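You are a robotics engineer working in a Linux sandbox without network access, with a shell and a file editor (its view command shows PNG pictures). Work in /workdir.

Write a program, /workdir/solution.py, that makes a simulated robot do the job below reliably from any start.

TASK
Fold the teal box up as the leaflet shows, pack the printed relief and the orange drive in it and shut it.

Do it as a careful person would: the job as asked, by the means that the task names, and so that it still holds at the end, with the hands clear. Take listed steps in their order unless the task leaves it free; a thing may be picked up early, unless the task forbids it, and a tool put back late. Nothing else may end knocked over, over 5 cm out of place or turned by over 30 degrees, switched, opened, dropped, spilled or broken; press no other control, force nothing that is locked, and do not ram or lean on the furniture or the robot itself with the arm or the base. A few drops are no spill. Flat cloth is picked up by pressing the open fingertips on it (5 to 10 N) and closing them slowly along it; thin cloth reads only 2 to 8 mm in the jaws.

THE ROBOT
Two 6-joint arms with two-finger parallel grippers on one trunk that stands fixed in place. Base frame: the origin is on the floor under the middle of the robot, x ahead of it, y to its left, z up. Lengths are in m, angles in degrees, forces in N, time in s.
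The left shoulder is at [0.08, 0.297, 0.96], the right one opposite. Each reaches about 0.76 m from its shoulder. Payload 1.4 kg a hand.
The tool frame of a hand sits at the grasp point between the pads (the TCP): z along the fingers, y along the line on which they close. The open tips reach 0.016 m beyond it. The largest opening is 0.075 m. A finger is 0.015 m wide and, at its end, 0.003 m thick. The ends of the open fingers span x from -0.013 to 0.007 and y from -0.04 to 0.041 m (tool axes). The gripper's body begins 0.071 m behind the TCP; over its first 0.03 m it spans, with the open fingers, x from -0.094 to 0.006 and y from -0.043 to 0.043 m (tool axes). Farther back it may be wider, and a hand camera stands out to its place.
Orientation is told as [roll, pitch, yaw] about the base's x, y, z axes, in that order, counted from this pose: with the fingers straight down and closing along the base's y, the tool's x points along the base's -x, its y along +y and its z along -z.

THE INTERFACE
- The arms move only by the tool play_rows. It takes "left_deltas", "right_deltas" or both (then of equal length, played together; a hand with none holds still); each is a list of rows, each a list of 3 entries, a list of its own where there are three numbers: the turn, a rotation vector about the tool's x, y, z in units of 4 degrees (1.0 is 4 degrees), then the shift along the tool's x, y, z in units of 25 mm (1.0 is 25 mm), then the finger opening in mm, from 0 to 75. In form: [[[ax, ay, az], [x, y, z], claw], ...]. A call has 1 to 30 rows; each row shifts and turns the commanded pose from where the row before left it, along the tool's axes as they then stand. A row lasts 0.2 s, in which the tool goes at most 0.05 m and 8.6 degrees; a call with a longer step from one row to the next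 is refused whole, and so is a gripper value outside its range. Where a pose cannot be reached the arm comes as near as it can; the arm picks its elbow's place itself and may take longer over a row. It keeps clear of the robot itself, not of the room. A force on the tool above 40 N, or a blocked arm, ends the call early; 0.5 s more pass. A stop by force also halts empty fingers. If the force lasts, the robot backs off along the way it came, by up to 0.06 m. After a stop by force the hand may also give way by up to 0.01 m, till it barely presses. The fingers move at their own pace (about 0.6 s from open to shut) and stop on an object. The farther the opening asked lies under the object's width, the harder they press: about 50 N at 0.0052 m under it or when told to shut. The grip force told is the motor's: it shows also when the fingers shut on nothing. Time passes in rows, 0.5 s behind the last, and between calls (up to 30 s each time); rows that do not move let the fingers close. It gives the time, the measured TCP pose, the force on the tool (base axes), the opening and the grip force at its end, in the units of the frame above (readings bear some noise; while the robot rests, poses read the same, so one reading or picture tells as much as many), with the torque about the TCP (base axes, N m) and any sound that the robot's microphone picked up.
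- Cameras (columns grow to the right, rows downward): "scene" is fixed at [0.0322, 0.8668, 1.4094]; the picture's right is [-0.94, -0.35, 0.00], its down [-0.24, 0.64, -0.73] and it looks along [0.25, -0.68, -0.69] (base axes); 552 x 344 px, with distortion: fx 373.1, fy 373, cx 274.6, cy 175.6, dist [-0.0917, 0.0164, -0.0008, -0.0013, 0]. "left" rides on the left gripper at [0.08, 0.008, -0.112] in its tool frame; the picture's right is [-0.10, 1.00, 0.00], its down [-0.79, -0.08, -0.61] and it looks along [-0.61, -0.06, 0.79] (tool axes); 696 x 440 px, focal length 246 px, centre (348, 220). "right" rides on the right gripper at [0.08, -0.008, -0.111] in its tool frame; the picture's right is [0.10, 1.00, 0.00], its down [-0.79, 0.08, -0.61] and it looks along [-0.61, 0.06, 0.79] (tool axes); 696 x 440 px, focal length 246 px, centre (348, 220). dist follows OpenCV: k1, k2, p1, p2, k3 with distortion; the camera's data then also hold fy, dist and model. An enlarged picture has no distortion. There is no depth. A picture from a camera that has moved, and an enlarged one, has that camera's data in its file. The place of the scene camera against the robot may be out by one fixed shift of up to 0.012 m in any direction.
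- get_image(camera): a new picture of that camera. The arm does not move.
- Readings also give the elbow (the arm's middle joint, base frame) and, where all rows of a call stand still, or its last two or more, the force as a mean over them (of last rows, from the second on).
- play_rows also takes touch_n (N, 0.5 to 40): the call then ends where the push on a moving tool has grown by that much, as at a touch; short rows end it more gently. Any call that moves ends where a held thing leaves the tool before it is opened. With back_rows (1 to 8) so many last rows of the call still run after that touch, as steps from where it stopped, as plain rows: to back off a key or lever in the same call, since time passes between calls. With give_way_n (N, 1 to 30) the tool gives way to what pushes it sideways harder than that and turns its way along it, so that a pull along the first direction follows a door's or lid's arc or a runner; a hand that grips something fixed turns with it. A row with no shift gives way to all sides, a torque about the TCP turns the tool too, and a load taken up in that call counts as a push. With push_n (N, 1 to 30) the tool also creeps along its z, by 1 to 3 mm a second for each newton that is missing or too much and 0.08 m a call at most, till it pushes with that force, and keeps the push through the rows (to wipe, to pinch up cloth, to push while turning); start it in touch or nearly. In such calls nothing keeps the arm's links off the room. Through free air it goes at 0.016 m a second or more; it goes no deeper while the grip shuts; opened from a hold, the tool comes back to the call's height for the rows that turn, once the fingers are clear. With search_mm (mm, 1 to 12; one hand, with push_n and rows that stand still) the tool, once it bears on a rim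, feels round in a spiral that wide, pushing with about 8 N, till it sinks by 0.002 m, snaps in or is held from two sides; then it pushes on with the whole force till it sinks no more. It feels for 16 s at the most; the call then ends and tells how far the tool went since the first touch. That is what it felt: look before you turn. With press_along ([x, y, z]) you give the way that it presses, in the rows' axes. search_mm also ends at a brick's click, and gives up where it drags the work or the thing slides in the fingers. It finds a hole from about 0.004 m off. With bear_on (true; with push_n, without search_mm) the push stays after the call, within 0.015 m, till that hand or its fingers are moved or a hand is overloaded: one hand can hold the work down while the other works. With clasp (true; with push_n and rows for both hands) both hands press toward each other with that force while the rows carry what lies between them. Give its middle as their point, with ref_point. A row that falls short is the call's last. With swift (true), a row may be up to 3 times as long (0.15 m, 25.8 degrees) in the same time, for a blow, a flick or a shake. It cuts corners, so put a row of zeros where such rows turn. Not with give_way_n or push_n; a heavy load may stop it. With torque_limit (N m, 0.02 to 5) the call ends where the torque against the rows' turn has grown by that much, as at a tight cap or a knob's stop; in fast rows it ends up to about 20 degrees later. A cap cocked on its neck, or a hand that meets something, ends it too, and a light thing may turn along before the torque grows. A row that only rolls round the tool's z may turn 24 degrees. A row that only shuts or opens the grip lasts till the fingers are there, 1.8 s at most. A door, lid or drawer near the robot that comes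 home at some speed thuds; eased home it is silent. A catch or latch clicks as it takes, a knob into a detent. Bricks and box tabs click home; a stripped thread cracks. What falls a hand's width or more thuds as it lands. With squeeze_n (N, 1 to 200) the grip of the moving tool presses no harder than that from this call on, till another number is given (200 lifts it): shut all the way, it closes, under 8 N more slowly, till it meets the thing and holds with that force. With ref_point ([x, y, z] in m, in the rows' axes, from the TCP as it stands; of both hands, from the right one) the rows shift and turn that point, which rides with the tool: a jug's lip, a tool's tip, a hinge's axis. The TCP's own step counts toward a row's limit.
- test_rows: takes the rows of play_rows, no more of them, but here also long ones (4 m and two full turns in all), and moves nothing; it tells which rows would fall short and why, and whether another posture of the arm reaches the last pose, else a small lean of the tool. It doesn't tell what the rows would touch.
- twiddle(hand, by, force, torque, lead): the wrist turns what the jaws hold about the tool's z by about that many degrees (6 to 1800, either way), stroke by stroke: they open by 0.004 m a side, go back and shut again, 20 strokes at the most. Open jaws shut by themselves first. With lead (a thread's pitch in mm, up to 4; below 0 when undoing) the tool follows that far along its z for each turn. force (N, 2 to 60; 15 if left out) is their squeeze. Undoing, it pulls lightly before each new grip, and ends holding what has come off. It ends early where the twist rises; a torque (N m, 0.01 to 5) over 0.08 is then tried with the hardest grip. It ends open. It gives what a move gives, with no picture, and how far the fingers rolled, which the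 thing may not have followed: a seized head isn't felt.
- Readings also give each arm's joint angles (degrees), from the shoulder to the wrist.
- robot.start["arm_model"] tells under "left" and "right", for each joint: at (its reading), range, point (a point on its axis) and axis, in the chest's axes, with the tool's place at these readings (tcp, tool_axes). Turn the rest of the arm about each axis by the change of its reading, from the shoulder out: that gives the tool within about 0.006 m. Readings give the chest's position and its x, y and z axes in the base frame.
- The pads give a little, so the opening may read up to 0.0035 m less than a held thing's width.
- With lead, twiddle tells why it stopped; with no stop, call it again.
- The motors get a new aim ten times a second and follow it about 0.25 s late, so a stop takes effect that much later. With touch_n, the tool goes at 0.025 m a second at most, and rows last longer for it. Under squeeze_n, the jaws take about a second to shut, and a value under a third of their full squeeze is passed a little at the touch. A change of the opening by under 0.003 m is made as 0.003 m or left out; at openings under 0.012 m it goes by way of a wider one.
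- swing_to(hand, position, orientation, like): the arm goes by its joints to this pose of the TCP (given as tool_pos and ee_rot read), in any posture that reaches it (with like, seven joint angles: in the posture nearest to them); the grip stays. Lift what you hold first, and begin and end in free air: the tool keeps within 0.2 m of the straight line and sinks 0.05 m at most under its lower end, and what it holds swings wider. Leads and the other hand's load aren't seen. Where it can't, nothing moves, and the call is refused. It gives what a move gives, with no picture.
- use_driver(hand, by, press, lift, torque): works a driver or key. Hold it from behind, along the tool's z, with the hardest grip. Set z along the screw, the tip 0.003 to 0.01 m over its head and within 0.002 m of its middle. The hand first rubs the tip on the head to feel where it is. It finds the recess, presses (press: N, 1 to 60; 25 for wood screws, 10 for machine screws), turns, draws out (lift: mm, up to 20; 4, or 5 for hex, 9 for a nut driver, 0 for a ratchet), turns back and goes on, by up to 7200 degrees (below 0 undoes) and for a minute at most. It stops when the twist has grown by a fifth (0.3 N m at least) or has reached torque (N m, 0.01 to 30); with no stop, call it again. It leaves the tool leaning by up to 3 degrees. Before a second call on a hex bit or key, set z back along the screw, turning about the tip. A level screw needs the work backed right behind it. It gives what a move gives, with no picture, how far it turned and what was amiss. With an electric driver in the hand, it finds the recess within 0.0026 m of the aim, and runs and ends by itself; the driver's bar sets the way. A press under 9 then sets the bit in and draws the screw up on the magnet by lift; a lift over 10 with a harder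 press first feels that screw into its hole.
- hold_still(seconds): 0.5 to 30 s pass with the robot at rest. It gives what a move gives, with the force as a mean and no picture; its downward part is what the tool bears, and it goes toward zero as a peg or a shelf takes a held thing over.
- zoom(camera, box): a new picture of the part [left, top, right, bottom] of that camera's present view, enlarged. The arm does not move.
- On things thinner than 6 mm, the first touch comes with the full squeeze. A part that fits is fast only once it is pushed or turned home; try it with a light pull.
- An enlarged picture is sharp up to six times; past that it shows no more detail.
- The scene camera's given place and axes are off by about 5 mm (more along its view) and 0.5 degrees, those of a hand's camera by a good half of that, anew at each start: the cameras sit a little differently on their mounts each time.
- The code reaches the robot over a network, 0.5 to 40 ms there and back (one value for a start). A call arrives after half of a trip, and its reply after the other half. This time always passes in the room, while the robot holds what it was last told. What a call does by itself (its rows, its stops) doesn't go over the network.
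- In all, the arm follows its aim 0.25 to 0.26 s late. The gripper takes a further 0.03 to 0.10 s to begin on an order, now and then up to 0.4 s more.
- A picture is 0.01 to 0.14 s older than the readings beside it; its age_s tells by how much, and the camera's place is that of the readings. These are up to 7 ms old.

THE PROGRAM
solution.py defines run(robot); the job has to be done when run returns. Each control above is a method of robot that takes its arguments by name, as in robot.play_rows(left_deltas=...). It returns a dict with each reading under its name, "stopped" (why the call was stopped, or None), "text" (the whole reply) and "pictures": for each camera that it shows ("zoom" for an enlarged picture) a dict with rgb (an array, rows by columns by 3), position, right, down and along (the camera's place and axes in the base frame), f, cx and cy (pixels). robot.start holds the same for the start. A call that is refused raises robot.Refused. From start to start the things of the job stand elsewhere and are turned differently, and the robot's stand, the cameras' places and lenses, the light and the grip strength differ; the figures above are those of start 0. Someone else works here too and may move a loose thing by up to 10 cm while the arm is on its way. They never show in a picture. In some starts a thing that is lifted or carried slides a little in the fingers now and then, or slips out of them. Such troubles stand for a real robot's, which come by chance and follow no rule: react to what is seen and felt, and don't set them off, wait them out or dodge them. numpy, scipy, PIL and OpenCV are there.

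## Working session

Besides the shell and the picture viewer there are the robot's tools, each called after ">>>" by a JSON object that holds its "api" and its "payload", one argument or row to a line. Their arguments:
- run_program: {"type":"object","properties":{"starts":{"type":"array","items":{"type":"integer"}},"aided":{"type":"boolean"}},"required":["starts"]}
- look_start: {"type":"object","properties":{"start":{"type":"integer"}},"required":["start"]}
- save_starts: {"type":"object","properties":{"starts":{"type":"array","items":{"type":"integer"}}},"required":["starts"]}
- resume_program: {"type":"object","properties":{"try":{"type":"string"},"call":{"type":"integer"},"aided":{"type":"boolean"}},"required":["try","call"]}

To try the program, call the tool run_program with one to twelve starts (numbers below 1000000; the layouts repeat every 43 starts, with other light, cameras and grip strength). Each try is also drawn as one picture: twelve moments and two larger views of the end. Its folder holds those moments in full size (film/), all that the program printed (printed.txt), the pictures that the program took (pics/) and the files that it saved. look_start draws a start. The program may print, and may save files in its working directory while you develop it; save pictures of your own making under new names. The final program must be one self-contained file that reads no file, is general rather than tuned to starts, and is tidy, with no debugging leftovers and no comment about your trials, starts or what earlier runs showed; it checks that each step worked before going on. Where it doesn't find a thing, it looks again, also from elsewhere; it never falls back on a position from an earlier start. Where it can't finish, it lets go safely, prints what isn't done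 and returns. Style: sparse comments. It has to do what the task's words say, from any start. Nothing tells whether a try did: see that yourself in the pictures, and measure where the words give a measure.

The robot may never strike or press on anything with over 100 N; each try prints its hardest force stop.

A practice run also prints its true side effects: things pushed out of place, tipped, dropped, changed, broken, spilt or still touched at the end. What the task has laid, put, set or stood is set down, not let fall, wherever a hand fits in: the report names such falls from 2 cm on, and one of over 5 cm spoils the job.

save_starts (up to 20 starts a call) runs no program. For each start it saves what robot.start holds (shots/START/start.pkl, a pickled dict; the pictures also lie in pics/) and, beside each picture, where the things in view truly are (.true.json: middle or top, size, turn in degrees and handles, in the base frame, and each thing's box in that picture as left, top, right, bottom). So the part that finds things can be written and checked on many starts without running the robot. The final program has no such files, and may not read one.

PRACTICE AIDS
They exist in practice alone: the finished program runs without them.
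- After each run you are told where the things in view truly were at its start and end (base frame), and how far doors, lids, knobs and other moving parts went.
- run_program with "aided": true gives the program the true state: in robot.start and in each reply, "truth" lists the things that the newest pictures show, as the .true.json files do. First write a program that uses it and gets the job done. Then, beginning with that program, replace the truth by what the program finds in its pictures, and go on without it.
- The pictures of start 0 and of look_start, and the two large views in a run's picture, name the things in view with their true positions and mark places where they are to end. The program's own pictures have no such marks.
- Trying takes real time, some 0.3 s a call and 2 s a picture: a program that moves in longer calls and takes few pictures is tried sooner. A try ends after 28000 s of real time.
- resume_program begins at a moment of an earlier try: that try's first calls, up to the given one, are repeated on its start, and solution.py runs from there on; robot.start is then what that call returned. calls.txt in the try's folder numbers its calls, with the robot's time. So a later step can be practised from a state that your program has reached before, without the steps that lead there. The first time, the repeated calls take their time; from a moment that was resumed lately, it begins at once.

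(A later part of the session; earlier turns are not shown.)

View /workdir/runs/099_start17/film.png

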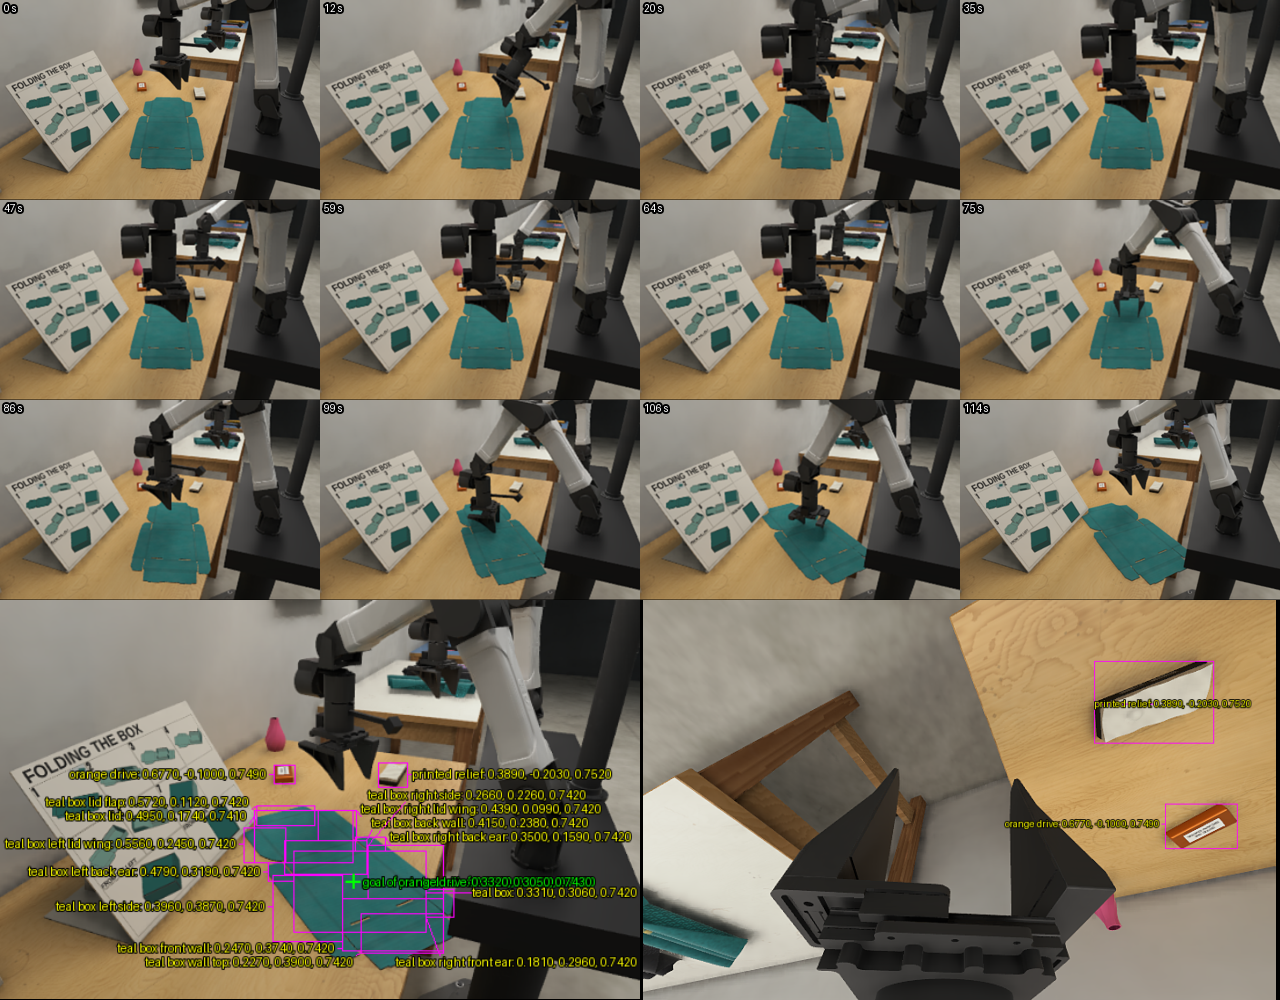

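```bash
cd /workdir; ls; wc -l src/*.py
```

```text
__pycache__
cal1.pkl
cal1.py
cal2.py
cal3.py
chk.sh
conv.py
core.py
dev.py
dev0.py
flatfit.py
geo0.py
hist.py
kin.py
mall.sh
maps.py
maps2.py
mk
mock.py
mock2.py
mont.py
ov.py
p2.py
p3.py
pics
prim.py
rect0.py
runs
see.py
shots
solution.py
src
st
start0
t1.py
t10.py
t2.py
t3.py
t4.py
t5.py
t6.py
t7.py
t8.py
t9.py
tab.py
v
   95 src/a_geom.py
  275 src/b_vision.py
  107 src/b_world.py
  255 src/c_arm.py
  128 src/d_eyes.py
  222 src/e_things.py
   85 src/f_stage.py
  182 src/g_fold.py
  110 src/h_front.py
  131 src/i_lid.py
  125 src/j_job.py
 1715 total
```

```bash
cd /workdir; cat src/a_geom.py src/c_arm.py
```

```text
"""Folds the teal mailer, packs the relief and the drive, and shuts it. Lengths are in mm."""
import itertools
import re

import cv2
import numpy as np
from numpy.linalg import inv, norm
from scipy.ndimage import map_coordinates
from scipy.optimize import least_squares
from scipy.spatial.transform import Rotation

TABLE = 740.0
X, Y, Z = np.eye(3)


class Trouble(Exception):
    pass


def sin(a):
    return np.sin(np.radians(a))


def cos(a):
    return np.cos(np.radians(a))


def atan2(y, x):
    return np.degrees(np.arctan2(y, x))


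def wrap(a, period=360):
    return (a + period / 2) % period - period / 2


def unit(v):
    return np.asarray(v, float) / norm(v)


def rot(axis, a):
    x, y, z = axis
    K = np.array([[0, -z, y], [z, 0, -x], [-y, x, 0]])
    return np.eye(3) + sin(a) * K + (1 - cos(a)) * K @ K


def rotvec(R):
    return Rotation.from_matrix(R).as_rotvec(degrees=True)


def pose(p=(0, 0, 0), R=np.eye(3)):
    T = np.eye(4)
    T[:3, :3], T[:3, 3] = R, p
    return T


def shift(x):
    return pose(x[:3], Rotation.from_rotvec(x[3:], degrees=True).as_matrix())


def unshift(T):
    return np.r_[T[:3, 3], rotvec(T[:3, :3])]


def apply(T, P):
    return np.asarray(P, float) @ T[:3, :3].T + T[:3, 3]


def mix(A, B, t):
    turn = shift(np.r_[0, 0, 0, t * rotvec(A[:3, :3].T @ B[:3, :3])])[:3, :3]
    return pose(A[:3, 3] + t * (B[:3, 3] - A[:3, 3]), A[:3, :3] @ turn)


def planar(x, y, yaw):
    return pose([x, y, TABLE], rot(Z, yaw))


def flat(T):
    return np.array([T[0, 3], T[1, 3], atan2(T[1, 0], T[0, 0])])


def raised(T, h):
    return pose(T[:3, 3] + h * Z, T[:3, :3])


def rpy(r, p, y):
    return rot(Z, y) @ rot(Y, p) @ rot(X, r) @ np.diag([-1.0, 1, -1])


def frame(z, x):
    y = unit(np.cross(z, x))
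    return np.c_[np.cross(y, unit(z)), y, unit(z)]


def sample(image, px, fill=0.0):
    return map_coordinates(image, [px[..., 1], px[..., 0]], order=1, cval=fill)
from b_world import *


class Stopped(Trouble):
    pass


def aim(T, gap=None, force=(0, 0, 0), off=0):
    """A waypoint for the fingertips' middle, with a force to exert `off` along the closing line."""
    force = np.asarray(force, float)
    return T, gap, np.r_[force, np.cross(off * T[:3, 1], force)]


def moved(M, point):
    T, gap, wrench = point if isinstance(point, tuple) else aim(point)
    return M @ T, gap, (wrench.reshape(2, 3) @ M[:3, :3].T).ravel()


class Arm:
    """Kinematics of one soft arm. Forces are exerted by commanding the joints' spring deflection."""
    JOINTS = [0, 1, 3, 4, 5, 6]
    STIFF = np.radians([80e3, 80e3, 80e3, 10e3, 10e3, 10e3])
    SAG = np.array([0, 65, 80, 280, 350, 0]) * 1e-6
    PLAY = np.array([0.14, 0.02, 0.02, 0.04, 0.07, 0.08])
    LAG = np.array([0.13, 0.35, 0.3, 0.22, 0.2, 0.22])
    MASS = np.array([1.3, 0.9, 0.45, 0.35, 0.7])
    TIP = pose([0, 0, 16])
    FINGER = np.array([(0, -6, 3), (27, -31, 6.5), (47, -49, 16), (60, -90, 27), (75, -90, 27)])

    def __init__(self, start, hand):
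        model = start['arm_model'][hand]
        chest = pose(1000 * np.array(start['chest position']), np.array(start['chest axes']).T)
        self.hand, self.side = hand, 1 if hand == 'left' else -1
        self.zero, self.limits = np.array(model['at'])[self.JOINTS], np.array(model['range'], float)[self.JOINTS].T
        self.pivots = apply(chest, 1000 * np.array(model['point'])[self.JOINTS])
        self.axes = np.array([unit(chest[:3, :3] @ model['axis'][j]) for j in self.JOINTS])
        tool = Rotation.from_matrix(chest[:3, :3] @ np.array(model['tool_axes']).T).as_matrix()
        self.home = pose(apply(chest, 1000 * np.array(model['tcp'])), tool)
        self.error, self.base, self.fix = np.zeros(12), np.eye(4), np.eye(4)
        self.q, self.way = self.zero.copy(), np.zeros(6)
        self.read(start)
        self.mount = inv(self.chain(self.q)[0]) @ Picture(start['pictures'][hand]).T
        self.gap = min(self.opening, 75)
        self.adopt()

    def chain(self, q):
        R, t, pivots, axes = np.eye(3), np.zeros(3), [], []
        for p, axis, angle in zip(self.pivots, self.axes, q - self.zero):
            pivots.append(R @ p + t)
            axes.append(R @ axis)
            turn = rot(axis, angle)
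            t, R = t + R @ (p - turn @ p), R @ turn
        return pose(t, R) @ self.home, np.array(pivots), np.array(axes)

    def inverse(self, T, q, bounds=(-180, 180), weight=3.5):
        """weight: how many mm of miss a degree of miss counts for."""
        for _ in range(50):
            F, P, A = self.chain(q)
            miss = np.r_[T[:3, 3] - F[:3, 3], weight * rotvec(T[:3, :3] @ F[:3, :3].T)]
            if norm(miss) < 0.01:
                break
            J = np.vstack([np.radians(np.cross(A, F[:3, 3] - P)).T, weight * A.T])
            for _ in range(2):
                d = np.linalg.solve(J.T @ J + 0.003 * np.eye(6), J.T @ miss)
                J[:, (q <= bounds[0]) & (d < 0) | (q >= bounds[1]) & (d > 0)] = 0
            last, q = q, np.clip(q + d * min(1, 23 / (np.abs(d).max() + 1e-9)), *bounds)
            if np.abs(q - last).max() < 1e-3:
                break
        return q, norm(miss)

    def read(self, reply):
        T = pose(1000 * np.array(reply[self.hand + '_tool_pos']), rpy(*reply[self.hand + '_ee_rot']))
        q = self.inverse(T, np.array(reply[self.hand + '_joint angles'])[self.JOINTS])[0]
        self.way, self.q = np.clip(self.way + (q - self.q) / 0.2, -1, 1), q
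        self.force = np.array(reply[self.hand + '_wrist_force'])
        self.opening, self.grip = 1000 * reply[self.hand + '_finger_gap'], reply[self.hand + '_grip_force']

    def adopt(self):
        """Takes the measured posture as the commanded one."""
        self.sent, self.meant = self.q.copy(), self.q.copy()
        self.wrench, self.trim = np.zeros(6), np.zeros(6)
        self.goal = self.tip(self.meant)

    def weight(self, q):
        T, P, A = self.chain(q)
        centres = np.vstack([(P[1:5] + P[2:6]) / 2, P[5] + 40 * T[:3, 2]])
        moment = np.cumsum((centres * self.MASS[:, None])[::-1], 0)[::-1]
        lever = moment - np.cumsum(self.MASS[::-1])[::-1, None] * P[1:]
        return np.r_[0, (np.cross(lever, -9.81 * Z) * A[1:]).sum(1)]

    def bent(self):
        """The present posture with the links' give and the joints' play."""
        d = self.sent - self.q
        load = self.STIFF * np.sign(d) * np.maximum(np.abs(d) - self.LAG, 0)
        return self.q + self.SAG * (self.weight(self.q) - load) - self.PLAY * self.way

    def tip(self, q=None):
        q = self.bent() if q is None else q + self.SAG * self.weight(q)
        return self.fix @ self.base @ self.chain(q + self.error[:6])[0] @ self.TIP

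    def eye(self, q=None, error=None):
        q, error = self.bent() if q is None else q, self.error if error is None else error
        return self.base @ self.chain(q + error[:6])[0] @ self.mount @ shift(error[6:])

    def shape(self, gap):
        """Corners of the hand's convex parts, from the fingertips' middle."""
        rings = [[corners((x, 6), (s * gap / 2, s * (gap / 2 + thick)), (-h,)) for h, x, thick in self.FINGER] for s in (1, -1)]
        return [np.vstack(pair) for r in rings for pair in zip(r, r[1:])] + [corners((-94, 0), (-47, 47), (-125, -78))]

    def clearance(self, T, gap, P):
        """How far the hand and its camera stay from these points."""
        Q = apply(inv(T), P)
        x, y, h = Q[:, 0], np.abs(Q[:, 1]) - gap / 2, -Q[:, 2]
        back, thick = [np.interp(h, self.FINGER[:, 0], self.FINGER[:, k]) for k in (1, 2)]
        fingers = np.max([-h, 0.75 * (back - x), x - 6, -y, y - thick], 0)
        return min(fingers.min(), norm(Q - [80, 0, -128], axis=1).min() - 26)

    def joints(self, T, near, weight=3.5):
        offset = self.error[:6] + self.SAG * self.weight(near)
        bounds = self.limits + offset + [[1, 1, 16, 1, 1, 1], [-1] * 6]
        q, miss = self.inverse(inv(self.fix @ self.base) @ T @ inv(self.TIP), near + offset, bounds, weight)
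        return q - self.error[:6] - self.SAG * self.weight(q), miss

    def bearing(self, p):
        return atan2(*(p - self.pivots[0])[1::-1])

    def bias(self, q, wrench):
        F, P, A = self.chain(q)
        J = np.cross(A, (F @ self.TIP)[:3, 3] - P)
        bias = (J @ wrench[:3] + A @ wrench[3:]) * (1 / self.STIFF + self.SAG)
        return bias * min(1, 103 / (norm(np.radians(bias) @ J) + 1e-9))

    def posture(self, T, wrench=np.zeros(6)):
        """Joint angles for a pose, and their margin to the limits and the trunk (below zero if out of reach)."""
        turn = self.zero[0] + self.axes[0, 2] * (self.bearing(T[:3, 3]) - self.bearing(self.home[:3, 3]))
        for roll in (0, -85, 85):
            q, miss = self.joints(T, np.array([turn, 55, 80, 35, 90, roll]))
            if miss < 0.1:
                sent = q + self.bias(q, wrench)
                wrist = min(self.chain(k)[1][3:, 0].min() for k in (q, sent))
                return q, min(*(sent - self.limits[0]), *(self.limits[1] - sent), q[2] - 28, wrist - 228)
        return q, -miss

    def margin(self, *points):
        return min(self.posture(*(p[::2] if isinstance(p, tuple) else (p,)))[1] for p in points)

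    def command(self, T, gap, wrench):
        """Joint command for a waypoint, with a lead against the joints' friction. At a limit, the tilt yields."""
        q, miss = self.joints(T, self.meant)
        if miss > 0.1:
            q, miss = self.joints(T, self.meant, 0.4)
        if miss > 8:
            raise Stopped('the %s hand cannot reach there' % self.hand)
        if np.abs(q - self.meant).max() > 1e-3:
            self.trim = (self.LAG + self.PLAY) * np.tanh((q - self.meant) / 0.15)
        self.meant, self.goal, self.gap, self.wrench = q, T, gap, wrench
        return np.r_[np.clip(q + self.trim + self.bias(q, wrench), *self.limits), gap]

    def step(self, q0, q1):
        return unshift(inv(self.chain(q0[:6])[0]) @ self.chain(q1[:6])[0])

    def miss(self):
        return (self.tip() - self.goal)[:3, 3]


class Mover:
    """Plays waypoints on the robot and keeps the arms' state."""

    def __init__(self, robot):
        self.robot = robot
        self.left, self.right = self.arms = Arm(robot.start, 'left'), Arm(robot.start, 'right')
        self.clicks, self.held = 0, None

    def other(self, arm):
        return self.right if arm is self.left else self.left

    def call(self, name, **arguments):
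        try:
            reply = getattr(self.robot, name)(**arguments)
        except self.robot.Refused as refusal:
            raise Stopped('a call was refused: %s' % refusal)
        if 'left_tool_pos' in reply:
            for arm in self.arms:
                arm.read(reply)
        self.clicks += str(reply.get('heard')).count('click')
        return reply

    def hold(self, seconds):
        self.call('hold_still', seconds=seconds)

    def send(self, arm, plan, **options):
        """Plays joint commands, cut into rows that keep within the limits of a row."""
        way = [np.r_[arm.sent, plan[0][6]]]
        for command in plan:
            s = arm.step(way[-1], command)
            way += list(np.linspace(way[-1], command, int(max(norm(s[:3]) / 46, norm(s[3:]) / 8)) + 2)[1:])
        steps = [(arm.step(a, b), float(np.clip(b[6], 0, 75))) for a, b in zip(way, way[1:31])]
        rows = [[(s[3:] / 4).tolist(), (s[:3] / 25).tolist(), gap] for s, gap in steps]
        reply = self.call('play_rows', **{arm.hand + '_deltas': rows}, **options)
        arm.sent, rest = way[len(rows)][:6], way[len(rows) + 1:]
        stop = reply.get('stopped') or ('out of reach' if 'out of reach' in reply.get('text', '') else '')
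        row = re.search(r'row (\d+).*left the tool', stop)
        if row and not self.held:
            # Card that slips out from between the pads ends the call too.
            arm.sent, rest = arm.q.copy(), way[min(int(row[1]) + 1, len(way) - 1):]
        elif stop:
            arm.adopt()
            raise Stopped('a move was cut short: %s' % stop)
        if rest:
            self.send(arm, rest, **options)

    def go(self, arm, *way, pace=35, **options):
        """Moves along straight lines through the waypoints, at most `pace` mm a row."""
        plan = []
        for point in way:
            T, gap, wrench = point if isinstance(point, tuple) else aim(point)
            T0, gap0, wrench0 = arm.goal, arm.gap, arm.wrench
            gap = gap0 if gap is None else gap
            d = unshift(inv(T0) @ T)
            n = int(max(norm(d[:3]) / pace, norm(d[3:]) / 7, norm((wrench - wrench0)[:3]) / 5) - 1e-6) + 1
            for t in np.arange(1, n + 1) / n:
                plan.append(arm.command(mix(T0, T, t), gap0 + t * (gap - gap0), wrench0 + t * (wrench - wrench0)))
        self.send(arm, plan, **options)

    def route(self, arm, T):
        """Poses on the way to T by the joints, never lower than the lower end."""
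        q0, q1 = arm.meant, arm.posture(T)[0]
        fine = [arm.tip(q) for q in np.linspace(q0, q1, int(np.abs(q1 - q0).max() / 1.5) + 2)]
        floor, way = min(fine[0][2, 3], T[2, 3]), [fine[0]]
        for P, after in zip(fine[1:], fine[2:]):
            d = unshift(inv(way[-1]) @ after)
            if norm(d[:3]) > 38 or norm(d[3:]) > 6.9:
                way.append(raised(P, max(floor - P[2, 3], 0)))
        return way[1:] + [T]

    def travel(self, arm, point, gap=None):
        T, gap = point[:2] if isinstance(point, tuple) else (point, gap)
        self.go(arm, *[aim(P, gap) for P in self.route(arm, T)], pace=44)
        self.resync(arm)

    def resync(self, arm):
        """In free air: mends the record of the command where a stop has changed it."""
        if np.abs(arm.q + arm.LAG * arm.way - arm.sent).max() > 1.3:
            goal, gap = arm.goal, arm.gap
            arm.adopt()
            arm.sent = arm.q + arm.LAG * arm.way
            self.go(arm, aim(goal, gap))

    def settle(self, arm, within=1.5):
        """In free air: trims the command until the tips are where they should be."""
        self.resync(arm)
        for _ in range(2):
            if norm(arm.miss()) > within:
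                arm.trim = np.clip(arm.trim + 0.8 * (arm.meant - arm.q + arm.PLAY * arm.way), -1.1, 1.1)
                self.send(arm, [np.r_[np.clip(arm.meant + arm.trim, *arm.limits), arm.gap]])
```

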